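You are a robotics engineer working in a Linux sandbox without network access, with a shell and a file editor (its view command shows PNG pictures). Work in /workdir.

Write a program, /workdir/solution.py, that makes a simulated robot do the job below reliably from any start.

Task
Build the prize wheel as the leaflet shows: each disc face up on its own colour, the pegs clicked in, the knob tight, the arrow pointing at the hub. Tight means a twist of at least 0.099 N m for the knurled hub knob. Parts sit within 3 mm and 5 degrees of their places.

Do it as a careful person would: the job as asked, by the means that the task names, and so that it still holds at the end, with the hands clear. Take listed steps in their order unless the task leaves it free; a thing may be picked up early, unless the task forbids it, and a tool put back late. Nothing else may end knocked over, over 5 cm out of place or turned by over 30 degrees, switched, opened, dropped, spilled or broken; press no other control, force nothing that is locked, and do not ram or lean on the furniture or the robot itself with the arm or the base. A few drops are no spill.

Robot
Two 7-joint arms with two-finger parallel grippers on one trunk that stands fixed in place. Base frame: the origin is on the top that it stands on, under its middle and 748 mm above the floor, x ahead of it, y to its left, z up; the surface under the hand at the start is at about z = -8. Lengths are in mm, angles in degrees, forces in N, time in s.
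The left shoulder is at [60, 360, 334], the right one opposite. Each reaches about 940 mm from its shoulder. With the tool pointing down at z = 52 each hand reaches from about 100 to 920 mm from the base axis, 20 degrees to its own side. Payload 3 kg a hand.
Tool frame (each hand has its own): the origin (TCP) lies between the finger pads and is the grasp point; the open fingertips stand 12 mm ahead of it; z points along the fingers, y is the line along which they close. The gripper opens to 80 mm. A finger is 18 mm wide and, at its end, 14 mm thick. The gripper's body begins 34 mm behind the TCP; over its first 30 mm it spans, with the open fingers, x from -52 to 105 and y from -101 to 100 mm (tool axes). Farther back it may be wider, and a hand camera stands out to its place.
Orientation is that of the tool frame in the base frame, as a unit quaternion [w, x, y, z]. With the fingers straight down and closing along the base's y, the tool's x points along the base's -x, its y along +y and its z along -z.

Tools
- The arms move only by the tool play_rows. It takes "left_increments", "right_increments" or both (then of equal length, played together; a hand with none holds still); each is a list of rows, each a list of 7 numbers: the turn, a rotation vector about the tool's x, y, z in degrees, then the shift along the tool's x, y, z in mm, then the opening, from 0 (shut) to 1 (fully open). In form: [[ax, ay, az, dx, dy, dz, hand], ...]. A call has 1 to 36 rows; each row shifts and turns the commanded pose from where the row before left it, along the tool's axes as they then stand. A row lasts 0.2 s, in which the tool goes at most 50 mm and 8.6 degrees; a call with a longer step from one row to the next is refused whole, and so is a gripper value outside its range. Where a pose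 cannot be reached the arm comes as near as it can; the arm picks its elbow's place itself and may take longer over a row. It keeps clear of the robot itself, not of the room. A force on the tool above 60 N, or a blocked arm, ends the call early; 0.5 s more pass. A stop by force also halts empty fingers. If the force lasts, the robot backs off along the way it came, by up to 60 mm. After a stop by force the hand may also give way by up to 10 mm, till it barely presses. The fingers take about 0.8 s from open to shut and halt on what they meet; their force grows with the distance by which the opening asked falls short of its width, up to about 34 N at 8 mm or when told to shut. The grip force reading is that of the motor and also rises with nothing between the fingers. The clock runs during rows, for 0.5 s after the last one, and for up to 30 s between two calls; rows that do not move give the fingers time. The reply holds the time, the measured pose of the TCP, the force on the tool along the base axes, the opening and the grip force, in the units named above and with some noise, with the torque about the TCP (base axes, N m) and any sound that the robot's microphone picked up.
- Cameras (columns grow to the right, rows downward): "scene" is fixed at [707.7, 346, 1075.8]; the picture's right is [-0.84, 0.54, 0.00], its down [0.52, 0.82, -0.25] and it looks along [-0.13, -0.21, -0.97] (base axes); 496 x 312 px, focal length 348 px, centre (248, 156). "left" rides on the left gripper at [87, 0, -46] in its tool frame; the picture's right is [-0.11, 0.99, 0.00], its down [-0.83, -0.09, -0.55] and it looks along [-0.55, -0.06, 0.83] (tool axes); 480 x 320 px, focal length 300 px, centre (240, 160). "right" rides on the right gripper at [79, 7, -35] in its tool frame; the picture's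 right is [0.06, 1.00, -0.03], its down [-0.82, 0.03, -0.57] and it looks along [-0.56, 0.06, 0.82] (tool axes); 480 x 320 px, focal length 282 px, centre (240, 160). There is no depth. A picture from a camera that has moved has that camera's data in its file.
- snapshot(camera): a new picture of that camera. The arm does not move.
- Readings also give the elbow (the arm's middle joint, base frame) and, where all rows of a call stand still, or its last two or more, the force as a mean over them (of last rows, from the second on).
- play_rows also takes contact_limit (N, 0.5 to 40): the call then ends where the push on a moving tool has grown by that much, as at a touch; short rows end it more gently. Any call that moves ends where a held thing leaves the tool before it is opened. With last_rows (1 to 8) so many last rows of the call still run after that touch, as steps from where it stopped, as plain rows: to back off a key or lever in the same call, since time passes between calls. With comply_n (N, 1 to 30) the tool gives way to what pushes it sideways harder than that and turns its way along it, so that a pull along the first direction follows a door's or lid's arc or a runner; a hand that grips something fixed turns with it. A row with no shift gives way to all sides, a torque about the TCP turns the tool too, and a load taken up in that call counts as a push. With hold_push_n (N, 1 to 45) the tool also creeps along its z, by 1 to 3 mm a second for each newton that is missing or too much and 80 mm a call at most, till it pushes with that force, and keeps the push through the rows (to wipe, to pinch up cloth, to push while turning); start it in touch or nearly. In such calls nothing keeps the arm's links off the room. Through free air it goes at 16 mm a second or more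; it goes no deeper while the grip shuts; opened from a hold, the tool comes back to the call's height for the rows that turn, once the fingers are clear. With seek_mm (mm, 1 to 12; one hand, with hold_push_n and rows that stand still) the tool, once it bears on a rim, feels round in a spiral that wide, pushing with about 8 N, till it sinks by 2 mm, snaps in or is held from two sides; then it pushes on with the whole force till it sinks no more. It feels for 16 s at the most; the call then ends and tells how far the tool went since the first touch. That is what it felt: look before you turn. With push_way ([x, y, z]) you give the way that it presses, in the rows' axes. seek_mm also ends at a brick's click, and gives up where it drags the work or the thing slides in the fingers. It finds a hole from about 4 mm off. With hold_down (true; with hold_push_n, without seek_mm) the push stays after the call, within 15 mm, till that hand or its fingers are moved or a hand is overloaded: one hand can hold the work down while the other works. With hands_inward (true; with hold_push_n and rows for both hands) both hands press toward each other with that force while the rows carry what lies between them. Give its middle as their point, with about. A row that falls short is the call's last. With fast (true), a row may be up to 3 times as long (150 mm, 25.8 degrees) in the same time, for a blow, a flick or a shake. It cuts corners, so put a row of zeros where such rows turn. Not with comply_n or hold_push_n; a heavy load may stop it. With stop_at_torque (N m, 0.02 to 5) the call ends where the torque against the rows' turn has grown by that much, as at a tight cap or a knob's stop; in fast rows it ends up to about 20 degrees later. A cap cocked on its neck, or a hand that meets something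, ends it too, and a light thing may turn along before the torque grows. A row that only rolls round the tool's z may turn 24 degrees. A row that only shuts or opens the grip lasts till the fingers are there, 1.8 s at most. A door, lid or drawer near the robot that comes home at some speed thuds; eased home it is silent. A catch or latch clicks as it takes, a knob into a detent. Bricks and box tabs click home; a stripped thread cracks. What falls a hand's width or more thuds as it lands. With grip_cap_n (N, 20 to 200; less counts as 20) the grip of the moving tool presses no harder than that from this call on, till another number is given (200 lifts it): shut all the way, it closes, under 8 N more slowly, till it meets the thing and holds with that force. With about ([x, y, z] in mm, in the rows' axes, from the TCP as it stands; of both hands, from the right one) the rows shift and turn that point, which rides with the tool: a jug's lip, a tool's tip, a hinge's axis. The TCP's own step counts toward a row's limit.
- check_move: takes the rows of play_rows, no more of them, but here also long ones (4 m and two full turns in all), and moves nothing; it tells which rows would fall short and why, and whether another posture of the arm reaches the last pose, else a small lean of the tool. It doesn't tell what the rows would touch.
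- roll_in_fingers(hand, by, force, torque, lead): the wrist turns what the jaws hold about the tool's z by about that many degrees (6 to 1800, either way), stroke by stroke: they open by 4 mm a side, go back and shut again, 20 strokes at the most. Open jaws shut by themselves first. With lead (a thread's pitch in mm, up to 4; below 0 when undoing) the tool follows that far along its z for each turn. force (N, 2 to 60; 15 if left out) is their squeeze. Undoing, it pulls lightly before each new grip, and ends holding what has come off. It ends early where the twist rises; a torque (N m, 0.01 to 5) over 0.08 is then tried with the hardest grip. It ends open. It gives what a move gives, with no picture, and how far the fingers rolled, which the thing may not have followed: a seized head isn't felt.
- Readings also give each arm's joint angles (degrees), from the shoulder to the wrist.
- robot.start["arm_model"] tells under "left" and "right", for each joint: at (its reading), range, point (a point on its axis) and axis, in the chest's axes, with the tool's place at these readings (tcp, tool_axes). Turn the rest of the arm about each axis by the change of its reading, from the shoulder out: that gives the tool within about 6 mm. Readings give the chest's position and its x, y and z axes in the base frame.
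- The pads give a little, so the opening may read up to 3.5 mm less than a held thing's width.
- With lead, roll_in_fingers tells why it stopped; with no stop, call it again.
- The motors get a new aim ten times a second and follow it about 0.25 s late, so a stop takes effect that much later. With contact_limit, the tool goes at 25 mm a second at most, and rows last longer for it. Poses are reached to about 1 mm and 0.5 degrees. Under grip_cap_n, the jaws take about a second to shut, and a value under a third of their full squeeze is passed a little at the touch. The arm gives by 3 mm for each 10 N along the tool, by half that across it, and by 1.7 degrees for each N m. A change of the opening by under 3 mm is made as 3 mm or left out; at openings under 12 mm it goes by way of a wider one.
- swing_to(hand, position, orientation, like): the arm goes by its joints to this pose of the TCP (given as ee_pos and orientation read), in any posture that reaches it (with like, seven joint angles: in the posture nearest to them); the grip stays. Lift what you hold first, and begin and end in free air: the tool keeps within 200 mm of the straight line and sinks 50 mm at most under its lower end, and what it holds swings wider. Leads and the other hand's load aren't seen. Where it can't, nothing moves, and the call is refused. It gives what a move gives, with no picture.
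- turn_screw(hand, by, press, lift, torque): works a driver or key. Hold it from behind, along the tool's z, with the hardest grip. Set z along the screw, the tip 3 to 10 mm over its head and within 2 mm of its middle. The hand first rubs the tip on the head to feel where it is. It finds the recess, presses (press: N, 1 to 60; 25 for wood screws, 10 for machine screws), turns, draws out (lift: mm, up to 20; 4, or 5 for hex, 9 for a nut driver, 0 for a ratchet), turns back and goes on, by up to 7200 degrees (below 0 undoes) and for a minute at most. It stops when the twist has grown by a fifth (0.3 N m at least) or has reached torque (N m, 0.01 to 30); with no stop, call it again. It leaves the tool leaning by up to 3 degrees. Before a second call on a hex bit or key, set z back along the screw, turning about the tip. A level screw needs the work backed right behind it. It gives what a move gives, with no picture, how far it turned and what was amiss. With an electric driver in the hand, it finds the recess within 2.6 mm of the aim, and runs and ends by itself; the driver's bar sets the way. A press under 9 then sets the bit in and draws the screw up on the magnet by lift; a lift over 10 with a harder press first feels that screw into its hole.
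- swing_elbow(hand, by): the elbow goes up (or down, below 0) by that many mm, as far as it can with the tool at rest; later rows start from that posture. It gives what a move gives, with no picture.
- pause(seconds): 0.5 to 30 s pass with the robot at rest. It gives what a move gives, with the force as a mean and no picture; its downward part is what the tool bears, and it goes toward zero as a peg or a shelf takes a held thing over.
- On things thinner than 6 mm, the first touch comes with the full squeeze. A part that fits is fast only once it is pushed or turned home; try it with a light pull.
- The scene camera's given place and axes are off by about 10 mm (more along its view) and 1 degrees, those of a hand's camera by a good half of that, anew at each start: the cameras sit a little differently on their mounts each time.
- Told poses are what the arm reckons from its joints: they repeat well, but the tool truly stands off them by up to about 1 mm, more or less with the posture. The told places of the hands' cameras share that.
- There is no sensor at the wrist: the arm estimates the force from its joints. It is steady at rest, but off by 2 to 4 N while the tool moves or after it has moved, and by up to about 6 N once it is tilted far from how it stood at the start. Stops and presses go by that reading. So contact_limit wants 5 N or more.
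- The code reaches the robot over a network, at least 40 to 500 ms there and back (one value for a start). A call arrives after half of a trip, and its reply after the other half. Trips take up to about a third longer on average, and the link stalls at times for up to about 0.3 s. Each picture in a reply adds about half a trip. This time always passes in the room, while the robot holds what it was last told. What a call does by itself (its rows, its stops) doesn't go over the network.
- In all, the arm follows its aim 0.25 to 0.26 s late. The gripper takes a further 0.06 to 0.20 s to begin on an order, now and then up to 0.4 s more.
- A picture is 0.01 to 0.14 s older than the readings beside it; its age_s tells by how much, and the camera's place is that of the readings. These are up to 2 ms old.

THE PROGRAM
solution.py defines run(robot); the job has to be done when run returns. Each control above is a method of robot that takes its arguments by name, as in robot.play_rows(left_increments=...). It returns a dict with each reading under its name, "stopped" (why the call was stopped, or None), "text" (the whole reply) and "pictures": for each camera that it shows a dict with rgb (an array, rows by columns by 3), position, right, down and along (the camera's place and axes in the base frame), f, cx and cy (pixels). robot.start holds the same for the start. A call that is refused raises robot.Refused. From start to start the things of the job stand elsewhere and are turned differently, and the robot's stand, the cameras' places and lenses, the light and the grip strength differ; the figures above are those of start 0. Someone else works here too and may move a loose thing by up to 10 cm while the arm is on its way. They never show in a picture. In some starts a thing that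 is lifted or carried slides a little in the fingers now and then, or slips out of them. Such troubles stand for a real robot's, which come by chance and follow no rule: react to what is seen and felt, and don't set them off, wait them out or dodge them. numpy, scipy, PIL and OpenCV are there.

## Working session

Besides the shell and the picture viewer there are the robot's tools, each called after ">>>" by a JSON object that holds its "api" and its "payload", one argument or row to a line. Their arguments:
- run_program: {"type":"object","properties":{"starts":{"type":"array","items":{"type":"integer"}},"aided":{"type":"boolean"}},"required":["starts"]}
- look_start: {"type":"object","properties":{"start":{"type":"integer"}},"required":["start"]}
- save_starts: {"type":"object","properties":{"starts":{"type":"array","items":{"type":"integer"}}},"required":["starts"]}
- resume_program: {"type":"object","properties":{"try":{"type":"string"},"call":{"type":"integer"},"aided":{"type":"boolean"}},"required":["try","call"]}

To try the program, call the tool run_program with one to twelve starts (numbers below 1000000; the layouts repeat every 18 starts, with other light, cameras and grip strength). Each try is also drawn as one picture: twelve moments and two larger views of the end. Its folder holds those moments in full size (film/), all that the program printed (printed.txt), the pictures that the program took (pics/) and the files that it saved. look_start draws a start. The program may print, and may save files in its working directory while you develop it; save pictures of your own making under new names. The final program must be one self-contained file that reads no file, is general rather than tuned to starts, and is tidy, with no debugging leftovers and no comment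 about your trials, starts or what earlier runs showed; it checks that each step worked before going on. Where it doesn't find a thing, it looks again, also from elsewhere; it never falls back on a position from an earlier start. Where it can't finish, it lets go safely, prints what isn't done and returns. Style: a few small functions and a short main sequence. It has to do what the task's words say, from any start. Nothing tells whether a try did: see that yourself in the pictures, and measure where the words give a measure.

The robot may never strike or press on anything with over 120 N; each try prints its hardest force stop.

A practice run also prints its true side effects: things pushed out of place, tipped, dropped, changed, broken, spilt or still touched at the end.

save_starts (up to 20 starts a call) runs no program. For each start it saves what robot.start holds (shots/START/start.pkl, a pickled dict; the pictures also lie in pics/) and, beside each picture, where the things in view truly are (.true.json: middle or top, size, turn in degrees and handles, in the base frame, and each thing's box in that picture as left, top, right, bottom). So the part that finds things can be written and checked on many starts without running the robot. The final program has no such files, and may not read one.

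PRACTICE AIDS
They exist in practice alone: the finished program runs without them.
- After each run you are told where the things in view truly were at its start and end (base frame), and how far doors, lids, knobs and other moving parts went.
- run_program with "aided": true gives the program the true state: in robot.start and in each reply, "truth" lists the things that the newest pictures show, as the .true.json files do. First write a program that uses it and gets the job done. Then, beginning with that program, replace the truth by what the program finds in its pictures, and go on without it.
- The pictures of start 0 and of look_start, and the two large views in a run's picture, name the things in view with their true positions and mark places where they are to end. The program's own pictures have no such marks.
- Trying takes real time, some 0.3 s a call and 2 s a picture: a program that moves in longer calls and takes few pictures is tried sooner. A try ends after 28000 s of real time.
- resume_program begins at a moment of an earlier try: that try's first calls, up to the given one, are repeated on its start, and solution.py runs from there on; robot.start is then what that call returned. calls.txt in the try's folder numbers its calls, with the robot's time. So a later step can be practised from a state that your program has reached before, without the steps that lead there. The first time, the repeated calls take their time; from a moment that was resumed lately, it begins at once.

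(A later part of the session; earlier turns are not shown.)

```bash
cd /workdir && cat src/f_bench.py src/g_skills.py
```

```text
# ---------------------------------------------------------------- the bench

FLAT, FREE = (3, 3, 0, 0, 0, 8), (3, 3, 3, 10, 10, 8)
COLUMN = np.outer(range(-15, 50, 5), Z)
FRONT_RIGHT = (630, -330), (610, -180), (630, -40)
BACK_RIGHT = (420, -330), (440, -170), (450, 0)
FRONT_LEFT = (640, 180), (600, 310), (640, 450)
BACK_LEFT = (430, 220), (370, 350), (420, 470)


def leaflet_gaps(points):
    """The leaflet leans just in front of the trunk; how far the points are above its room, and how far beside it."""
    return points[:, 2] - np.interp(points[:, 0], (170, 330), (260, -30)), abs(points[:, 1] - 45) - 250


def tipped(thing, angle, direction):
    return thing.after(shift(thing.middle) @ turn(at_height(polar(angle, direction), 0)) @ shift(-thing.middle))


class Bench:
    """The hands and what is known of the things: fixtures by their names, and the parts that still lie about."""

    def __init__(self, robot):
        self.hands = self.left, self.right = Hand(robot, "left"), Hand(robot, "right")
        self.robot, self.size, self.table, self.scene_error = robot, 1, 0, None
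        self.fixed, self.loose, self.filled, self.tight = {}, [], {DISC: [], PEG: []}, False
        self.busy, self.doubt, self.hues = self.right, None, None
        self.chosen, self.failed, self.troubles, self.missed = [], [], [], set()

    def other(self, hand):
        return self.left if hand is self.right else self.right

    def hand_at(self, place):
        return self.left if place[1] > 60 and self.hues is not None else self.right

    def things(self):
        return [*self.fixed.values(), *self.loose]

    def move_stand(self, spindle_xy, yaw=0):
        change = shift(spindle_xy, 0) @ turn(Z * yaw) @ shift(-self.fixed["spindle"].place[:2], 0)
        self.fixed = {name: thing if thing.part is BOARD else thing.after(change) for name, thing in self.fixed.items()}

    def gaps(self, points):
        """How far each point is from the nearest thing."""
        gaps = np.minimum(points[:, 2] - self.table, np.maximum(*leaflet_gaps(points)))
        for thing in self.things():
            near = np.linalg.norm(points - thing.place, axis=1) < thing.part.radius + 30
            if near.any():
                gaps[near] = np.minimum(gaps[near], thing.distance(points[near]))
        return gaps

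    def crowding(self, hand, pose, span):
        """By how many millimetres the hand would lack room."""
        fingers, body = (self.gaps(moved(pose, cloud)) for cloud in (np.vstack(hand.fingers(span)), hand.body()))
        return 2 * max(0, 2 - fingers.min()) + max(0, 6 - body.min()) + np.exp(-abs(fingers) / 5).mean() + np.exp(-abs(body) / 20).max()

    def choose(self, hand, poses, costs=0, spans=None):
        """The index of the pose that is in easy reach, has room, takes little turning and hasn't failed before."""
        costs = costs + np.array([(difference(pose, hand.pose) + difference(pose, shift(pose[:3, 3]) @ DOWN)) / 2500
                                  + sum(likeness(pose, other) for other in self.failed) for pose in poses])
        best, lowest = None, np.inf
        for index in np.argsort(costs):
            pose, cost = poses[index], costs[index]
            if cost < lowest:
                cost += self.crowding(hand, pose, spans[index] if spans else hand.span)
            for height in 0, 60:
                if cost < lowest:
                    cost += hand.joints.strain(hand.posture(raised(pose, height))) / 2
            if cost < lowest:
                best, lowest = index, cost - .05
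        expect(best is not None, "a place is out of reach")
        self.chosen.append(poses[best])
        return best

    def headroom(self, points):
        """How far the points stand above everything that is near them."""
        above, beside = leaflet_gaps(points)
        tops = np.maximum(self.table + 35, (points[:, 2] - above) * (beside < 0))
        for thing in self.things() + [piece for base in self.things() for piece in base.load]:
            for prism in thing.part.prisms:
                near = prism.outline.distance(thing.local(at_height(points[:, :2], thing.place[2]))[:, :2]) < 35
                near &= np.linalg.norm((points - thing.place)[:, :2], axis=1) < thing.part.radius + 35
                tops[near] = np.maximum(tops[near], thing.at(prism.skin())[:, 2].max())
        return (points[:, 2] - tops).min()

    def travel(self, hand, goal, alone=True):
        other = self.other(hand)
        if alone and other.sign * (other.pose - goal)[1, 3] < 380:
            self.park(other)
        if abs(hand.angles[2]) > 30 and goal[2, 3] > self.table + 160:
            hand.unwind(self.table + 200)
        path = hand.path(goal)
        cloud = np.vstack([*hand.fingers(hand.span), hand.body(), *hand.load()])
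        self.busy = hand
        hand.fly(path, [pose[2, 3] + 12 - self.headroom(moved(pose, cloud)) for pose in path])

    def park(self, hand):
        pose = shift(480, hand.sign * 470 + 60, 240) @ DOWN
        if difference(hand.pose, pose) > 20:
            self.travel(hand, pose, alone=False)

    def look(self, hand, target, distance, slant, yaw=0):
        """A view of the target, from as near to the given direction as the hand can get."""
        changes = np.array(list(itertools.product((0, 50, 100), range(-180, 180, 20), range(-80, 81, 40))))
        poses = [hand.viewpoint(target, distance + farther, yaw + aside, slant, roll) for farther, aside, roll in changes]
        self.travel(hand, poses[self.choose(hand, poses, abs(changes) @ [.03, .03, .004])])
        return hand.snap()[0]

    def look_round(self, hand, target, distance=185):
        """Two slanted views, from a side on which no fixture hides the target."""
        def hidden(yaws):
            return sum(np.sum(thing.distance(target + at_height(polar(-26, yaws), 7)) < 2) for thing in self.fixed.values())

        sides = [np.array([-55, 55]) + yaw for yaw in sorted(range(-120, 121, 30), key=abs)]
        return [self.look(hand, target, distance, 38, yaw) for yaw in min(sides, key=hidden)]

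    def bases(self):
        return [thing for thing in self.things() if thing.part in (STAND, WHEEL)]

    def levels(self, xy):
        return [np.r_[xy, self.table + height * self.size] for height in (0, 12.2)]

    def guesses(self, part, xy, reach):
        """How the part may rest near this spot; only one that went missing may have fallen, or be on the stand or the wheel."""
        levels = self.levels(xy)
        if part not in self.missed:
            return resting(part, self.size, levels)
        for base in self.bases():
            outside = base.part.prisms[0].outline.distance(base.local(levels[0])[:2])
            if outside < reach + 1:
                levels = levels * bool(outside > -reach - 3) + [np.r_[xy, base.place[2]]]
        return resting(part, self.size, levels, part.falls)

    def is_loose(self, thing):
        """Whether a find is neither a picture in the leaflet nor a piece of the stand or of what is mounted on it."""
        return (np.max(leaflet_gaps(thing.middle[None])) > -10
                and all(base.distance(thing.middle + COLUMN[3:]).min() > 1 for base in self.bases()))

    def is_new(self, thing, views):
        """Whether a find is a loose thing, and neither a known one over again nor an empty ring."""
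        twins = [other for other in self.loose if other.part is thing.part]
        if thing.part is DISC and emblem(thing, views) < EMBLEM:
            twins += [self.fixed["wheel"].fitting(DISC, seat) for seat in SEATS[DISC]]
        return self.is_loose(thing) and all(twin.distance(thing.middle + COLUMN).min() > 1 for twin in twins)

    def distrust(self, thing):
        """How often, after a first time, something went wrong at the thing's place."""
        return max(0, sum(np.linalg.norm(spot - thing.middle[:2]) < 25 for spot in self.troubles) - 1)

    def scan(self, spots, parts):
        """Look down on the spots and note the parts round them; gives the views."""
        views = [self.look(self.hand_at(spot), (*spot, self.table), 275, 5) for spot in spots]
        low, high = np.min(spots, 0) - 90, np.max(spots, 0) + 90
        grid = list(itertools.product(*(np.linspace(a, b, int((b - a) / 88) + 2) for a, b in zip(low, high))))
        for part in parts:
            self.loose = [thing for thing in self.loose
                          if thing.part is not part or (thing.place[:2] < low).any() or (thing.place[:2] > high).any()]
            guesses = [guess for xy in grid for guess in self.guesses(part, xy, 45)]
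            for score, thing in hunt(guesses, views, 45, 4.5 if part in (WHEEL, ARROW) else 2.5, FREE if part is WHEEL else FLAT, 40):
                if score > .75 * part.sure and self.is_new(thing, views):
                    self.loose.append(replace(thing, hue=disc_hue(thing, views), score=score))
        return views

    def find_board(self, name, views, guesses, reach):
        for _, guess in search(guesses, views, reach, 4)[:1]:
            self.fixed[name] = fit(guess, views, (3, 3, 0, 0, 0, 2))

    def level_or_leaning(self, level, views):
        thing = best_fit([level] + [tipped(level, 20, direction) for direction in range(0, 360, 45)], views, FREE)
        sunk = thing.part is not WHEEL and any(base.distance(thing.skin).min() < -3 for base in self.bases())
        alike = abs(thing.tilt - level.tilt) < (1.5 if thing.part is WHEEL else 5) and abs(thing.place[2] - level.place[2]) < 2.5
        return level if sunk or alike or support(thing, views) < 1.1 * support(level, views) else thing

    def inspect(self, guess, views):
        """How the part truly lies, or None if it isn't there. The knob looks much the same lying, so that takes more proof."""
        guesses = self.guesses(guess.part, guess.middle[:2], 0)
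        found = [self.level_or_leaning(level, views) for tilt in (0, 90, 180)
                 for _, level in hunt([thing for thing in guesses if abs(thing.tilt - tilt) < 45], views, 20, 2, FLAT, 6)[:1]]
        scores = [certainty(thing, views) * self.is_loose(thing) - .06 * (thing.part is KNOB and thing.lying) for thing in found]
        if max(scores, default=0) < guess.part.sure:
            return None
        thing = found[np.argmax(scores)]
        return replace(thing, hue=disc_hue(thing, views), score=guess.score, face_down=is_face_down(thing, views))

    def find(self, part, count=1):
        """Look until so many of the part are known; gives one of them, seen closely, and those views."""
        here = np.clip(self.fixed["stand"].place[:2] if self.doubt is None else self.doubt, (400, -400), (660, 500))
        zones = [FRONT_RIGHT, BACK_RIGHT] + [FRONT_LEFT, BACK_LEFT] * (self.hues is not None)
        zones = sorted(zones, key=lambda zone: -np.linalg.norm(zone[1] - here)) + [here + polar(45, np.array([0, 120, 240]))]
        while True:
            known = [thing for thing in self.loose if thing.part is part]
            if self.doubt is not None or zones and sum(not self.distrust(thing) for thing in known) < count:
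                self.doubt = None
                self.missed.add(part)
                self.scan(zones.pop(), [part])
                continue
            expect(known, f"no {part.name} is to be seen")
            guess = max(known, key=lambda thing: thing.score - .1 * self.distrust(thing))
            views = self.look_round(self.hand_at(guess.place), guess.middle, 240 if part is WHEEL else 185)
            self.loose.remove(guess)
            self.loose = [other for other in self.loose if other.score > 1.3 * other.part.sure
                          or np.linalg.norm(other.middle - guess.middle) > 70 or certainty(other, views) > .75 * other.part.sure]
            thing = self.inspect(guess, views)
            if thing:
                return thing, views


# ---------------------------------------------------------------- taking and placing

ABREAST = 9 + 3 + FINGERTIP  # how near one hand's grasp point may come to the other's, from the side


def lying_grip(thing, along, yaw):
    """The tool's pose over a lying thing; with no yaw, its head points away from the hand's camera."""
    axis = thing.pose[:3, 2]
    side = unit(np.cross(Z, axis))
    pose = shift(thing.middle)
    pose[:3, :3] = np.c_[axis, side, np.cross(axis, side)]
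    return pose @ shift(along, 0, 7.8) @ turn(Z * yaw) @ DOWN


def grips_on(thing):
    """The ways to take the thing, each as the tool's pose, the opening and a cost."""
    width = thing.size * thing.part.width
    if not thing.lying:
        upright = thing.flipped() if thing.tilt > 90 else thing
        return [(upright.frame(grip), width + room, 3 * grip[2, 2] + abs(grip[0, 3]) / 20 - room / 12)
                for grip in thing.part.grips for room in (14, 6)]
    if thing.part not in RODS:
        return [(lying_grip(thing, side * 10, yaw) @ shift(5.5 * Z) @ turn(side * 45 * np.cos(np.radians(yaw)) * Y), width + room, -room / 12)
                for side in (-1, 1) for yaw in (0, 180) for room in (14, 6)]
    ready = [(lying_grip(thing, 17 * thing.size - ABREAST, 0), width + room, 1 - room / 10) for room in (10, 4)]
    across = [(lying_grip(thing, along, yaw), width + 5, 2.5) for along in range(-9, 16, 3) for yaw in (0, 180)]
    askew = [(lying_grip(thing, 0, yaw) @ shift(aside * X), abs(polar(thing.size, yaw)) @ [12, 32] + 6, 3.2 + abs(aside) / 20)
             for yaw in range(0, 360, 10) for aside in range(-8, 9, 4)]
    return ready + across + askew * (thing.part is PEG)


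def best_grip(bench, hand, thing, aim=None):
    """The best way to take the thing; with an aim, one that also lets the hand put it into that pose."""
    poses, openings, costs = zip(*grips_on(thing))
    later = [] if aim is None else [aim @ inverse(thing.pose) @ pose for pose in poses]
    strains = [min(9, hand.joints.strain(hand.posture(pose)) + bench.crowding(hand, pose, openings[0])) for pose in later]
    index = bench.choose(hand, poses, np.add(costs, strains or 0), openings)
    return poses[index], openings[index]


def grasp(hand, thing, grip, depth, up=Z):
    hand.close_in(raised(grip, depth, up), up)
    hand.feel_to(grip, up)
    expect(hand.short_of(grip, up) < 3, f"the fingers met something beside the {thing.part.name}")
    hand.grip(thing)
    hand.move(raised(hand.pose, 24, up), stride=8)


def pick(bench, thing, views, aim=None):
    """Pick the thing up with the hand that has just looked at it."""
    hand = bench.busy
    grip, hand.opening = best_grip(bench, hand, thing, aim)
    expect(bench.crowding(hand, grip, hand.opening) < 25, f"the hand has no room to take the {thing.part.name}")
    up = Z if thing.lying else thing.pose[:3, 2] * np.sign(thing.pose[2, 2])
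    depth = (thing.skin @ up).max() - (moved(grip, FINGER) @ up).min() + 3
    bench.loose.append(thing)
    bench.travel(hand, raised(grip, depth + 35, up))
    bench.loose.remove(thing)
    view = hand.snap()[0]
    seen = fit(thing, views + [view, view], FLAT if thing.part.rests[1:] or thing.lying else FLAT[:2])
    share = .5 / (1 + 2 * len(bench.troubles))  # on a second go it may be partly hidden from here
    expect(support(seen, [view]) > share * support(thing, views), f"the {thing.part.name} is no longer where it was")
    grasp(hand, seen, seen.pose @ inverse(thing.pose) @ grip, depth, up)


def holder(bench):
    return next((hand for hand in bench.hands if hand.held), None)


def let_go(hand, rise=30):
    hand.open(hand.width + 9)
    hand.move(raised(hand.pose, rise))


def leave(bench, hand):
    """Let go of the held thing where it is, to take it anew."""
    bench.loose.append(replace(hand.held.after(hand.pose), score=1))
    let_go(hand)


def free_spot(bench, near, radius):
    """A level spot with so much room on it, and with room for the gripper above it."""
    patch = at_height(np.vstack([polar(r, np.arange(0, 360, 20)) for r in np.arange(10, radius + 25, 12)]), 0)
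    room = np.vstack([patch + 4 * Z, at_height(polar(125, np.arange(0, 360, 10)), 25)])
    spots = [spot for xy in itertools.product(range(420, 641, 20), range(-360, 461, 20)) for spot in bench.levels(xy)]
    return min(spots, key=lambda spot: np.linalg.norm(spot - near) / 300
               + np.sum(bench.gaps(spot + room) < 3) + np.sum(bench.gaps(spot + patch - 4 * Z) > 0))


def lay_down(bench, hand):
    """Set the held thing down nearby, turned so that it is easily taken again."""
    held = hand.held
    spot = free_spot(bench, hand.pose[:3, 3], held.part.radius)
    resting_grip = shift(0, 0, hand.load()[0][:, 2].max()) @ DOWN if held.lying else inverse(held.frame(inverse(held.part.rests[0])))
    poses = [shift(spot) @ pose @ resting_grip for pose in spun(15)]
    goal = poses[bench.choose(hand, poses, [-2 * (pose @ held.pose)[0, 2] for pose in poses])]
    bench.travel(hand, raised(goal, 30))
    hand.feel_to(raised(goal, -15))
    leave(bench, hand)


def hand_over(bench, giver, tilt, spot):
    """The giver tilts the thing's top toward the other hand, which takes it from there."""
    taker, sign, held = bench.other(giver), giver.sign, giver.held
    reach = ABREAST + held.middle[0] if held.part in RODS else held.part.grips[0][2, 3] - held.part.middle[2]
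    offers = [shift(spot[0], spot[1] * sign, bench.table + spot[2] + more) @ turn(-tilt * sign * X) @ turn(-90 * sign * Z) @ DOWN
              for more in (0, 25, 55)]
    bench.travel(giver, offers[bench.choose(giver, offers, np.arange(3))], alone=False)
    meeting = giver.pose @ shift(held.middle) @ turn(2 * tilt * Y) @ turn(-90 * sign * Z) @ shift(-reach * Z)
    up, taker.opening = -meeting[:3, 2], giver.width + 15
    bench.travel(taker, raised(meeting, 65, up), alone=False)
    taker.close_in(raised(meeting, np.ptp(held.part.skin[:, 2]) / 2 - reach + 17, up), up)
    taker.feel_to(meeting, up)
    taker.grip(replace(held, pose=taker.pose @ shift(0, 0, reach + taker.short_of(meeting, up)) @ DOWN
                       @ shift(-held.size * held.part.middle), face_down=False))
    giver.open(giver.width + 15)
    taker.move(raised(taker.pose, 65, up))
    giver.move(giver.pose @ shift(-30 * Z))
    return taker


def first_to_move(bench, thing):
    """The thing itself or, where the fingers have no room round it, the neighbour that hems it in."""
    near = [other for other in bench.loose if other.distance(thing.skin).min() < 18 and other.score > other.part.sure]
    if not near or bench.crowding(bench.busy, *best_grip(bench, bench.busy, thing)) < 4:
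        return thing
    bench.loose[bench.loose.index(near[0])] = thing
    return near[0]


def take(bench, part, count=1, aim=None):
    """Gives the hand that holds one of the part, the right way up and from above."""
    for _ in range(5):
        if not holder(bench):
            thing, views = bench.find(part, count)
            first = first_to_move(bench, thing)
            pick(bench, first, views, aim if first is thing else None)
        hand = holder(bench)
        held = hand.held
        if held.part is part and part in RODS and held.lying:
            if held.pose[0, 2] < -.99 and held.middle[0] < -4:
                return hand_over(bench, hand, 45, (500, 300, 115))
        elif held.part is part and abs(held.local(np.zeros(3))[0]) < 15:
            if held.tilt > 170 and held.face_down:
                return hand_over(bench, hand, 90, (520, 130, 220))
            if not held.face_down and (held.tilt > 170 or part is not BEARING):
                return hand
        lay_down(bench, hand)
    raise Mishap(f"the {part.name} cannot be taken from above")


def hover(bench, hand, base, seats, height):
    """Carry the held thing over its seat on the base and look at both; gives the tool's pose in which it would sit."""
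    goals = [base.frame(seat) @ inverse(hand.held.pose) for seat in seats]
    index = bench.choose(hand, goals)
    bench.travel(hand, raised(goals[index], height))
    view, own = hand.snap()
    if hand.held.part is ARROW:
        hand.held = best_fit(hand.held.twisted(range(-15, 16, 5)), [own], (1, .5, 1, 0, 0, 6))
    elif hand.held.part is POST:
        hand.held = fit(hand.held, [own], (1, 1))
    if base.part is not POST and hand.held.part is not WHEEL:
        base = fit(base, [view], (2, 2, 0, 0, 0, 2 * (base.part is WHEEL)))
        expect(support(base, [view]) > .6 * base.part.sure, f"the {base.part.name} is no longer where it was")
    return base.frame(seats[index]) @ inverse(hand.held.pose)


def lower(hand, goal, entry):
    """Come down on the goal from above its entry; gives by how much the tool stops above it."""
    hand.close_in(raised(goal, entry + 3))
    hand.feel_to(raised(goal, -6))
    return hand.short_of(goal)


def seat(hand, goal, entry, play):
    """Lower the held thing into its seat, feeling for it where it lands on the rim, and let go."""
    lower(hand, goal, entry)
    for reach in 2, 4:
        if hand.short_of(goal) > play:
            hand.feel_to(goal)
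        if hand.short_of(goal) > play:
            hand.seek(reach)
    expect(abs(hand.short_of(goal)) < play, f"the {hand.held.part.name} did not go home")
    let_go(hand, 35)


def sits(thing, views):
    """Whether the views show the thing where it ought to be."""
    seen = fit(thing, views, (2, 2, 2))
    return np.linalg.norm(seen.place - thing.place) < 3 and certainty(seen, views) > .8 * thing.part.sure
```

```bash
cd /workdir && cat src/h_steps.py; cat ex/drop.py; cat key.sh lg.sh build.py
```

```text
# ---------------------------------------------------------------- getting to know the bench

def best(found, part):
    expect(found and found[0][0] > part.sure, f"the {part.name} is not to be seen")
    return found[0][1]


def circle_wheel(bench, hand, target):
    ways = (300, 35, -70), (165, 25, -10), (215, 10, 60), (205, 42, 140)
    return [bench.look(hand, target, distance, slant, yaw - 40 * (hand is bench.left)) for distance, slant, yaw in ways]


def measure_wheel(bench):
    """The wheel tells the kit's size, the table's height and how the right camera sits."""
    hand = bench.right
    view = bench.look(hand, (500, -240, 0), 400, 0)
    places = [place for xy in itertools.product((430, 530), (-300, -200))
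              for place in along_sight(view, np.r_[xy, 5.], range(-48, 49, 16))]
    wheel = best(hunt(resting(WHEEL, 1, places), [view], 70, 5, (9, 9, 9, 0, 0, 3)), WHEEL)
    views = [view] + circle_wheel(bench, hand, (*wheel.place[:2], 25))
    wheel = calibrate(wheel, views, 20, 5)
    bench.size, bench.table = wheel.size, wheel.place[2] - 20.2 * wheel.size
    bench.loose.append(wheel)
    views += bench.scan(FRONT_RIGHT, (BEARING, KNOB, POST))
    guesses = [Thing(BOARD, shift(wheel.place[:2], bench.table) @ turn(Z * yaw) @ shift(45 * bench.size * X), bench.size)
               for yaw in range(-25, 26)]
    bench.find_board("right board", views, guesses, 4)


def find_stand(bench, hand):
    """Find the stand, its spindle and its socket for the post."""
    view = bench.look(hand, (500, 60, bench.table), 400, 0)
    stand = best(hunt(resting(STAND, bench.size, [(480, 60, bench.table)]), [view], 180, 5, (5, 5, 0, 0, 0, 3)), STAND)
    corners = [fit(stand.fitting(MORTISE, pose @ shift(CORNER, 0) @ turn(225 * Z)), [view], (1, 1, 0)) for pose in spun(90)]
    index = np.argmax([certainty(corner, [view]) for corner in corners])
    stand.pose = stand.pose @ spun(90)[index]
    bench.fixed.update(stand=stand, spindle=stand.fitting(SPINDLE, np.eye(4)), mortise=corners[index])


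def stand_from_afar(bench):
    """Where the fixed camera sees the stand's middle, if it does."""
    picture = bench.robot.snapshot(camera="scene")["pictures"]["scene"]
    view = View(picture, camera_pose(picture), Lens(), [])
    found = hunt(bench.fixed["stand"].twisted(range(-45, 45, 3)), [view], 160, 5, (5, 5, 0, 0, 0, 3))
    return found[0][1].place[:2] if found and found[0][0] > .6 * STAND.sure else np.full(2, np.nan)


def view_fixture(bench, hand, name):
    """Look closely at the spindle or the post's socket; gives the views."""
    for _ in range(2):
        if name in bench.fixed:
            views = bench.look_round(hand, bench.fixed[name].at([0, 0, 35]), 200)
            for _, guess in search([bench.fixed[name]], views, 30, 1.5)[:1]:
                seen = fit(guess, views, FLAT if guess.part is MORTISE else FLAT[:2])
                if support(seen, views) > seen.part.sure:
                    bench.fixed[name] = seen
                    return views
        find_stand(bench, hand)
    raise Mishap(f"the {name} is not to be seen")


def survey_left(bench):
    """Learn how the left camera sits, and find what lies on its side."""
    wheel = bench.fixed["wheel"]
    views = circle_wheel(bench, bench.left, wheel.at([0, 0, 10]))
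    bench.fixed["wheel"] = wheel = calibrate(wheel, views, 0, 0)
    bench.hues = field_hues(wheel, views)
    views = bench.scan(BACK_LEFT, (DISC, ARROW)) + bench.scan(FRONT_LEFT[::-1], (DISC, ARROW, PEG))
    board = Thing(BOARD, shift(540, 350, bench.table), bench.size)
    board.load = tuple(board.fitting(HOLDER, shift(x, y, 12)) for x in (65, 115) for y in (-90, -40, 10))
    bench.find_board("left board", views, board.twisted(range(-24, 25, 2)), 120)


def view_wheel(bench, hand):
    """Find the mounted wheel anew, as it turns freely; gives the views."""
    wheel = bench.fixed["wheel"]
    views = [bench.look(hand, wheel.at([0, 0, 5]), 260, 24, yaw) for yaw in (-60, 60)]
    for reach in 6, 110:
        for _, guess in search(wheel.twisted(range(-30, 30, 3)), views, reach, 3)[:1]:
            seen = fit(guess, views, FLAT)
            if support(seen, views) > WHEEL.sure:
                bench.move_stand(seen.place[:2])
                yaws = range(-40, 41, 2)
                scores = [support(stand, views, blur=2) for stand in bench.fixed["stand"].twisted(yaws)]
                bench.move_stand(seen.place[:2], yaws[np.argmax(scores)])
                bench.fixed["wheel"] = seen
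                return views
    raise Mishap("the wheel is not to be seen on its stand")


def take_stock(bench, hand):
    """Note how the wheel is turned and what sits on it."""
    views = view_wheel(bench, hand)
    wheel = bench.fixed["wheel"]
    hues = field_hues(wheel, views)
    wheel.pose = wheel.pose @ spun(60)[np.argmin([np.nansum(abs(wrapped(np.roll(hues, -k) - bench.hues))) for k in range(6)])]
    bench.filled[DISC] = [k for k in bench.filled[DISC] if hand.held or emblem(wheel.fitting(DISC, SEATS[DISC][k]), views) > EMBLEM]
    wheel.load = wheel.fitting(KNOB, KNOB_SEAT), *(wheel.fitting(part, SEATS[part][k]) for part in SEATS for k in bench.filled[part])


# ---------------------------------------------------------------- the leaflet's steps

def bearing_is_on(bench):
    if not bench.things():
        measure_wheel(bench)
    views = view_fixture(bench, bench.right, "spindle")
    bench.scene_error = stand_from_afar(bench) - bench.fixed["spindle"].place[:2]
    return sits(bench.fixed["spindle"].fitting(BEARING, shift(0, 0, 1.2)), views)


def mount_bearing(bench):
    """The bearing slides the last bit by itself, as the spindle would meet the palm."""
    hand = take(bench, BEARING)
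    tip = hover(bench, hand, bench.fixed["spindle"], [shift(0, 0, 57) @ pose for pose in spun(15)], 25)
    seat(hand, raised(tip, -40), 40, 12)


def wheel_is_on(bench):
    if "wheel" in bench.fixed:
        view_wheel(bench, bench.right)
        survey_left(bench)
    return "wheel" in bench.fixed


def mount_wheel(bench):
    """The wheel blocks the hand's camera, so the fixed one has to tell whether the stand was moved meanwhile."""
    hand, spindle = take(bench, WHEEL), bench.fixed["spindle"]
    goal = hover(bench, hand, spindle, [shift(0, 0, 21.3) @ pose for pose in spun(15)], 65)
    seen = stand_from_afar(bench) - bench.scene_error
    if np.linalg.norm(seen - spindle.place[:2]) > 5:
        bench.move_stand(seen)
        raise Mishap("the stand is no longer where it was")
    wheel = hand.held.after(goal)
    seat(hand, goal, 45 * bench.size, 15)
    bench.fixed["wheel"] = wheel


def knob_is_tight(bench):
    views = view_wheel(bench, bench.right)
    wheel = bench.fixed["wheel"]
    knobs = [wheel.fitting(KNOB, raised(KNOB_SEAT, height)) for height in (0, 4, 8)]
    wheel.load = knobs[:1] if support(best_fit(knobs, views, (1, 1, 1)), views) > .7 * KNOB.sure else []
    return bench.tight and wheel.load


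def screw_knob(bench):
    """A knob that already sits on the spindle is turned on from there."""
    hand, wheel = bench.right, bench.fixed["wheel"]
    if wheel.load and not holder(bench):
        grips, hand.opening = [wheel.frame(raised(KNOB_SEAT @ grip, 6)) for grip in KNOB.grips], 45
        grip = grips[bench.choose(hand, grips)]
        bench.travel(hand, raised(grip, 30))
        lower(hand, raised(grip, 6), 6)
    else:
        hand = take(bench, KNOB)
        lower(hand, hover(bench, hand, wheel, [KNOB_SEAT @ pose for pose in spun(15)], 25), 10)
    hand.held, stop = None, None
    for _ in range(5):
        stop = stop or hand.call("roll_in_fingers", hand=hand.side, by=1800, lead=1.25, torque=.16)["stopped"]
    bench.tight = "twist" in (stop or "")
    let_go(hand)
    expect(bench.tight, "the knob does not get tight")


def discs_are_in(bench):
    take_stock(bench, bench.left)
    return len(bench.filled[DISC]) == 6


def field_for(bench, disc, empty):
    """The field of the disc's colour; the other discs help to tell near colours apart."""
    others = sorted((thing for thing in bench.loose if thing.part is DISC), key=lambda thing: -thing.score)
    misfit = np.array([wrapped(thing.hue - bench.hues[empty]) ** 2 for thing in [disc, *others][:len(empty)]])
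    misfit[1:] = np.fmin(misfit[1:], 200)
    return empty[linear_sum_assignment(misfit)[1][0]]


def place_disc(bench):
    """A disc that stops high is taken again a quarter turn round, which centres it over its ring."""
    empty = [k for k in range(6) if k not in bench.filled[DISC]]
    hand = take(bench, DISC, len(empty))
    field = field_for(bench, hand.held, empty)
    for play in 1, 1.5, 2:
        goal = hover(bench, hand, bench.fixed["wheel"], [SEATS[DISC][field] @ pose for pose in spun(15)], 25)
        disc, height = hand.held.after(goal), lower(hand, goal, 4)
        let_go(hand)
        if height < play:
            return bench.filled[DISC].append(field)
        grips = [disc.frame(grip) for grip in from_above(17.5) if abs(disc.frame(grip)[:3, 1] @ goal[:3, 1]) < .3]
        grasp(hand, disc, grips[bench.choose(hand, grips)], 18)
    raise Mishap("the disc does not sink into its ring")


def pegs_are_in(bench):
    take_stock(bench, bench.busy)
    return len(bench.filled[PEG]) == 6


def press_head(hand, peg):
    """Click in with the shut fingers a peg that only went part of the way."""
    hand.open(0)
    height = lower(hand, raised(hand.pose, peg.at([0, 0, 17])[2] + FINGERTIP - hand.pose[2, 3]), 8)
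    expect(height > -4, "the peg fell out of its socket")
    hand.click()
    hand.move(raised(hand.pose, 30))
    expect("snap" in hand.heard or height < 0, "the peg did not click in")


def place_peg(bench):
    hand = take(bench, PEG)
    wheel, hand.heard = bench.fixed["wheel"], ""
    socket = min(set(range(6)) - set(bench.filled[PEG]), key=lambda k: wheel.frame(SEATS[PEG][k])[1, 3])
    for offset in (0, 0), (1.7, 0), (-1.7, 0), (0, 1.4), (0, -1.4), (3, 0), (-3, 0):
        goal = hover(bench, hand, wheel, [SEATS[PEG][socket] @ pose for pose in spun(180)], 24) @ shift(offset, 0)
        touch = lower(hand, goal, 10)
        hand.click()
        if "snap" in hand.heard or hand.short_of(goal) < touch - 3.2:
            break
    else:
        raise Mishap("the peg does not go into its socket")
    let_go(hand, 40)
    if "snap" not in hand.heard:
        press_head(hand, wheel.fitting(PEG, SEATS[PEG][socket]))
    bench.filled[PEG].append(socket)


def post_stands(bench):
    view_wheel(bench, bench.right)
    views = view_fixture(bench, bench.right, "mortise")
    mortise = bench.fixed["mortise"]
    mortise.pose = shift(mortise.place) @ turn(Z * bearing_of(bench.fixed["wheel"].place - mortise.place))
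    post = mortise.fitting(POST, POST_SEAT)
    bench.fixed.pop("post", None)
    if sits(post, views):
        bench.fixed["post"] = post
    return "post" in bench.fixed


def set_post(bench):
    hand = take(bench, POST)
    seat(hand, hover(bench, hand, bench.fixed["mortise"], [POST_SEAT @ pose for pose in spun(90)], 45), 12, 5)
    bench.fixed["post"] = bench.fixed["mortise"].fitting(POST, POST_SEAT)


def arrow_points(bench):
    """Whether the arrow sits on the post and points at the hub; one that sits amiss is taken off again."""
    post = bench.fixed["post"]
    aim = post.fitting(ARROW, ARROW_SEAT)
    views = bench.look_round(bench.left, aim.place)
    arrow = best_fit(aim.twisted(range(-10, 11, 5)), views, (2, 2, 3, 2, 2, 6))
    if holder(bench) or certainty(arrow, views) < ARROW.sure:
        bench.fixed["post"] = fit(post, views, (1, 1))
        expect(sits(post, views) or post_stands(bench), "the post no longer stands")
        return False
    if abs(bearing_of(arrow.local(bench.fixed["wheel"].place))) < 3.5 and abs(arrow.place[2] - aim.place[2]) < 2.8:
        bench.fixed["arrow"] = arrow
        return True
    pick(bench, arrow, views)
    return False


def fit_arrow(bench):
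    post = bench.fixed["post"]
    hand = take(bench, ARROW, aim=post.frame(ARROW_SEAT))
    seat(hand, hover(bench, hand, post, [ARROW_SEAT], 40), 14, 5)


STEPS = [(BEARING, bearing_is_on, mount_bearing), (WHEEL, wheel_is_on, mount_wheel), (KNOB, knob_is_tight, screw_knob),
         (DISC, discs_are_in, place_disc), (PEG, pegs_are_in, place_peg), (DISC, discs_are_in, place_disc),
         (POST, post_stands, set_post), (ARROW, arrow_points, fit_arrow)]


def recover(bench, take_anew):
    """Draw back after a mishap, and remember what not to try again and where to look for the part."""
    bench.failed += bench.chosen
    with contextlib.suppress(Mishap):
        bench.busy.move(bench.busy.pose @ shift(-30 * Z))
        if take_anew and holder(bench):
            lay_down(bench, holder(bench))
    if not holder(bench):
        bench.doubt = bench.busy.pose[:2, 3]
        bench.troubles.append(bench.doubt)


def carry_out(bench, part, is_done, work):
    mishaps = 0
    for _ in range(25):
        bench.chosen = []
        try:
            if is_done(bench):
                return True
            work(bench)
            bench.failed, bench.troubles, mishaps = [], [], 0
        except Mishap as mishap:
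            print("Mishap:", mishap)
            mishaps += 1
            recover(bench, isinstance(mishap, Slip) or mishaps % 2 == 0 and part is not WHEEL)
            if mishaps > 5:
                break
    return False


def run(robot):
    bench = Bench(robot)
    for index, step in enumerate(STEPS):
        if not carry_out(bench, *step):
            print("Not done:", ", ".join(part.name for part, _, _ in STEPS[index:]))
            break
    for hand in bench.hands:
        with contextlib.suppress(Mishap):
            if hand.held:
                lay_down(bench, hand)
            bench.park(hand)

DROPPED = set()
_hover_d = hover
def hover(bench, hand, base, seats, height):
    part = hand.held.part
    rng = D.setdefault('rng', np.random.default_rng(int(bench.size * 1e6)))
    if part not in DROPPED and part.name in DROP and (part not in SEATS or len(bench.filled[part]) >= 3):
        DROPPED.add(part)
        goals = [base.frame(seat) @ inverse(hand.held.pose) for seat in seats]
        goal = raised(goals[bench.choose(hand, goals)], height + 10)
        back = (hand.pose - goal)[:2, 3]
        d = rng.uniform(25, 150) if part is WHEEL else rng.uniform(10, np.linalg.norm(back))
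        pose = shift(unit(back) * d, 0) @ goal
        cloud = np.vstack([*hand.fingers(hand.span), hand.body(), *hand.load()])
        pose = raised(pose, max(0, 12 - bench.headroom(moved(pose, cloud))))
        bench.travel(hand, pose)
        log('DROP', part.name, d, hand.pose[:3, 3])
        hand.open(hand.width + 8); hand.open(0)
        raise Slip(f"the {part.name} was dropped on purpose")
    return _hover_d(bench, hand, base, seats, height)
DROP = 'knob disc peg post arrow'
#!/bin/bash
# key.sh run marker [pattern]
sed -n "/$2/,\$p" runs/$1/log.txt | grep "${3:-INSPECT\|BEST\|PRINT\|LOWER\|HOVER\|heard\|PICK}" | sed 's/, / /g; s/  */ /g; s/\[ /[/g; s/ \]/]/g; s/guess \[[^]]*\]//' | cut -c1-${W:-150}
#!/bin/bash
# lg.sh run from to [exclude]
grep -v "${4:-TRAVEL\|close_in\|PIC}" runs/$1/log.txt | awk -v a=$2 -v b=$3 '{if ($1 ~ /^[0-9]+$/) c=$1} c>=a && c<=b' | sed 's/, / /g; s/  */ /g' | cut -c1-${W:-190}
import glob,sys,pickle
src=''.join(open(f).read() for f in sorted(glob.glob('src/*.py')))
a=dict(x.split('=') for x in sys.argv[1:])
if 'final' not in a:
    st=pickle.load(open(a['resume'],'rb')) if 'resume' in a else None
    if st: st['plain'].pop('troubles',0)
    src+=open('dev.py').read()+f"\nnan=np.nan\nRESUME={st!r}\nSKIP=[{a.get('skip','')}]\nLIMIT={a.get('limit',2500)}\n"+(open('ex/arm.py').read() if st else '')
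    if 'extra' in a: src+='\n'+open(a['extra']).read()
open('solution.py','w').write(src); compile(src,'s','exec'); print(len(src.splitlines()),'lines')
```

```bash
cd /workdir && cat dev.py | head -150; ls runs | tail -30
```

```text
# ================================================================ DEV ONLY
import pickle, sys, time, base64, zlib, traceback
np.set_printoptions(suppress=True, precision=1, linewidth=200)
PARTS = {p.name: p for p in list(globals().values()) if isinstance(p, Part)}
D = dict(n=0, calls=0, t=0, log=[], truth=[], bench=None, events=[])
def pack(t): return t and (t.part.name, t.pose.tolist(), float(t.size), [pack(x) for x in t.load], float(t.hue), float(t.score))
def unpack(t): return t and Thing(PARTS[t[0]], np.array(t[1]), t[2], tuple(unpack(x) for x in t[3]), t[4], t[5])
def state(b):
    plain = {k: (v.tolist() if isinstance(v, (np.ndarray, np.generic)) else v) for k, v in vars(b).items() if k not in ('robot', 'hands', 'left', 'right', 'fixed', 'loose', 'filled', 'busy', 'chosen', 'failed', 'missed', 'troubles')}
    return dict(plain=plain, fixed={k: pack(v) for k, v in b.fixed.items()}, loose=[pack(t) for t in b.loose], filled={p.name: v for p, v in b.filled.items()},
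                busy=b.busy.side, hands=[(float(h.opening), pack(h.held), h.lens.error.tolist(), h.mount.tolist(), h.pose.tolist(), h.angles.tolist(), h.width) for h in b.hands], step=D.get('step'), call=D['calls'])
def restore(b, s):
    for k, v in s['plain'].items(): setattr(b, k.replace('twisted', 'tight'), np.array(v) if isinstance(v, list) else v)
    b.fixed = {k: unpack(v) for k, v in s['fixed'].items()}; b.loose = [unpack(t) for t in s['loose']]
    b.filled = {PARTS[k]: v for k, v in s['filled'].items()}; b.busy = getattr(b, s['busy'])
    for h, x in zip(b.hands, s['hands']): h.opening, h.held, h.lens.error, h.mount = x[0], unpack(x[1]), np.array(x[2]), np.array(x[3])
def log(*a):
    with open('log.txt', 'a') as f: print(f"{D['calls']:4d} {D['t']:6.1f}", *a, file=f)
def stack():
    return [f.name for f in traceback.extract_stack() if f.name in NAMES]
NAMES = {k for k, v in list(globals().items()) + list(vars(Bench).items()) + list(vars(Hand).items()) if callable(v)} - {'run', 'carry_out', 'call', 'play', 'snap', 'stack', 'log'}
TRUE = {'bearing': ('bearing', 6), 'knob': ('knob', 8.5), 'post': ('pointer post', 37), 'peg': ('peg', 0), 'disc': ('disc', 7.5), 'wheel': ('six', 10), 'arrow': ('arrow', 6), 'stand': ('stand', 19.5), 'spindle': ('stand', 19.5)}
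def vs(t):
    if t is None: return 'None'
    out = f'{t.part.name} {t.place} tilt {t.tilt:.0f}'
    if t.part.name in TRUE:
        n, z = TRUE[t.part.name]; c = t.at([9.5 * (n == 'arrow'), 0, z])
        T = [x for x in D['truth'] if n in x['name']]
        if T:
            x = min(T, key=lambda x: np.linalg.norm(c - x['centre'])); out += f" ERR {c - x['centre']} true tilt {x['tilt']} {x['name'][:6]}"
    return out
class Spy:
    def __init__(s, robot): s.robot, s.start, s.Refused = robot, robot.start, robot.Refused
    def __getattr__(s, name):
        def f(**k):
            D['calls'] += 1
            r = getattr(s.robot, name)(**k)
            if name == 'snapshot':
                D['truth'] = r.get('truth') or []; b = D['bench']; p = r['pictures'][k['camera']]; tag = '.'.join(stack())
                D['n'] += 1
                pickle.dump(dict(picture={k: v for k, v in p.items() if k != 'rgb'}, side=k['camera'], truth=D['truth'], state=state(b), tag=tag), open(f"v{D['n']:03d}.pkl", 'wb'))
                cv2.imwrite(f"v{D['n']:03d}.png", p['rgb'][..., ::-1]); log('PIC', D['n'], k['camera'], tag)
                return r
            D['t'] = r.get('time', D['t']); side = k.get('hand') or ('left' if 'left_increments' in k else 'right')
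            extra = {a: v for a, v in r.items() if not a.startswith(('left', 'right', 'stopped in', 'stops so', 'chest', 'text', 'time', 'truth', 'pictures')) and v}
            log('  ', side[0], '.'.join(stack()[-2:]), len(k.get(side + '_increments', '')), r[side + '_ee_pos'], 'F', r[side + '_ft_force'], 'w', r[side + '_gripper_width'], 'q', np.round(r[side + '_joint angles']).astype(int)[[2, 3, 4, 5, 6]], {a[:8]: str(v).split('hand): ')[-1][:70].replace('the force on the tool changed by as much as was asked; the commanded p', 'TOUCH') for a, v in extra.items()} or '')
            return r
        return f
def watch(owner, name, show):
    old = owner[name] if isinstance(owner, dict) else getattr(owner, name)
    def wrapper(*a, **k):
        r = old(*a, **k)
        try: log(name.upper(), show(r, *a, **k))
        except Exception as e: log(name.upper(), 'LOGFAIL', repr(e))
        return r
    owner.__setitem__(name, wrapper) if isinstance(owner, dict) else setattr(owner, name, wrapper)
G = globals()
watch(Bench, 'inspect', lambda r, b, g, v: f'guess {g.place} {g.score:.2f} -> {vs(r)} ' + (f'c {certainty(r, v):.2f}' if r else ''))
watch(Bench, 'scan', lambda r, b, s, parts, *a: ''.join(f'\n        {t.score:.2f} hue {t.hue:.0f} {vs(t)}' for t in b.loose if t.part in parts and t.score > t.part.sure))
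watch(Bench, 'travel', lambda r, b, h, g, **k: f'miss {difference(h.pose, g):.1f}')
watch(G, 'best_grip', lambda r, b, h, t, a=0: f'{r[0][:3, 3]} x {r[0][:3, 0]} open {r[1]:.0f} crowd {b.crowding(h, *r):.1f} z {r[0][:3, 2]}')
watch(G, 'pick', lambda r, b, *a: f'held {b.busy.held.place} {turn_of(b.busy.held.pose)}')
watch(G, 'hover', lambda r, b, h, *a, **k: f'goal {r[:3, 3]} x {r[:3, 0]} crowd {b.crowding(h, r, h.span):.1f} held {h.held.place} {vs(h.held.after(h.pose))}')
watch(G, 'lower', lambda r, h, g, e: f'{r:.1f} off {(h.pose - g)[:2, 3]}')
watch(G, 'measure_wheel', lambda r, b: f"size {b.size:.3f} table {b.table:.1f} {b.right.lens.error[:3, 3]} {vs(b.loose[0])}")
watch(G, 'view_fixture', lambda r, b, h, n: vs(b.fixed[n]) + str([(x['size'], x['foot_top_z']) for x in D['truth'] if 'stand' in x['name']]))
watch(G, 'view_wheel', lambda r, b, h: vs(b.fixed['wheel']) + f" yaw {bearing_of(b.fixed['wheel'].pose[:2, 0]):.1f} sup {support(b.fixed['wheel'], r):.2f}")
watch(G, 'take_stock', lambda r, b, h: {p.name: v for p, v in b.filled.items()})
_init, _carry, _run, _print = Bench.__init__, carry_out, run, print
def print(*a, **k):
    if 'file' not in k: log('PRINT', *a)
    _print(*a, **k)
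def init(b, robot):
    _init(b, robot); D['bench'] = b
    if RESUME: restore(b, RESUME)
Bench.__init__ = init
def carry_out(b, part, is_done, work):
    D['step'] = D.get('step', -1) + 1
    if RESUME and D['step'] < RESUME['step'] or D['step'] in SKIP: return True
    def done(b):
        pickle.dump(state(b), open(f"s{D['calls']:04d}.pkl", 'wb')); log('=====', is_done.__name__)
        if D['t'] > LIMIT: raise SystemError('time limit')
        return is_done(b)
    return _carry(b, part, done, work)
def run(robot):
    spy = Spy(robot)
    if RESUME:
        D['calls'] = RESUME['call'] + 1
        fake = dict(position=[0, 0, 0], right=X, down=Y, along=Z)
        spy.start = dict(robot.pause(seconds=.5), arm_model=ARM, pictures=dict(left=fake, right=fake))
    try: _run(spy)
    except SystemError: pass
    except Exception: print(traceback.format_exc()[-500:])
    print('end', D['t'], 'calls', D['calls'], 'pics', D['n'])
026_start15
026_start16
026_start3
026_start4
026_start5
026_start6
026_start8
027_start21
027_start22
027_start23
027_start26
027_start29
027_start32
027_start33
027_start34
028_start22
029_start36
029_start39
029_start41
029_start44
030_start36
031_start36
032_start37
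032_start38
032_start40
032_start42
032_start43
032_start45
032_start47
032_start48
```

```bash
cd /workdir && W=170 ./key.sh 032_start37 "DROP knob" "DROP\|INSPECT\|BEST\|PRINT\|PICK\|LOWER\|roll\|GRIP\|TRUE" | head -50
```

```text
 137 254.4 DROP knob 178.23622619454608 [614.1 -93.9 110.2]
 139 257.1 PRINT Mishap: the knob was dropped on purpose
 154 282.8 INSPECT  0.38 -> knob [631. -57.2 7.8] tilt 83 c 0.46
 154 282.8 BEST_GRIP [636.3 -41.5 12.2] x [-0.3 -0.7 0.6] open 37 crowd 8.7 z [-0.2 -0.6 -0.8]
 160 292.5 PRINT Mishap: the fingers met something beside the knob
 175 318.5 INSPECT  0.45 -> knob [631.2 -57.2 8.] tilt 83 c 0.48
 175 318.5 BEST_GRIP [636.5 -41.4 12.2] x [-0.3 -0.7 0.6] open 37 crowd 8.4 z [-0.2 -0.6 -0.8]
 181 328.2 PRINT Mishap: the fingers met something beside the knob
 196 357.1 INSPECT  0.46 -> knob [636. -43.4 9.6] tilt 100 c 0.49
 196 357.1 BEST_GRIP [636.7 -41. 12.4] x [-0.2 -0.8 0.6] open 37 crowd 11.0 z [-0.2 -0.5 -0.8]
 204 368.6 PICK held [9.6 0. 16.2] [164.3 -6.6 -68.3]
 212 386.8 INSPECT  1.00 -> knob [626.6 -142.5 -6.4] tilt 24 c 0.45
 212 386.8 BEST_GRIP [622.4 -146.4 6.9] x [0.6 0.6 0.4] open 45 crowd 7.5 z [0.3 0.3 -0.9]
 220 399.6 PICK held [-0.4 0. 16.5] [-166.3 -68.8 0.]
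 226 408.2 LOWER 8.0 off [-0.2 0.2]
 233 744.6 PRINT Mishap: the knob does not get tight
 247 774.7 LOWER -6.5 off [-0.1 -0.1]
 254 1112.1 PRINT Mishap: the knob does not get tight
 255 1113.1 PRINT Not done: knob disc peg disc post arrow
 258 1126.4 PRINT end 1126.4 calls 258 pics 79
```

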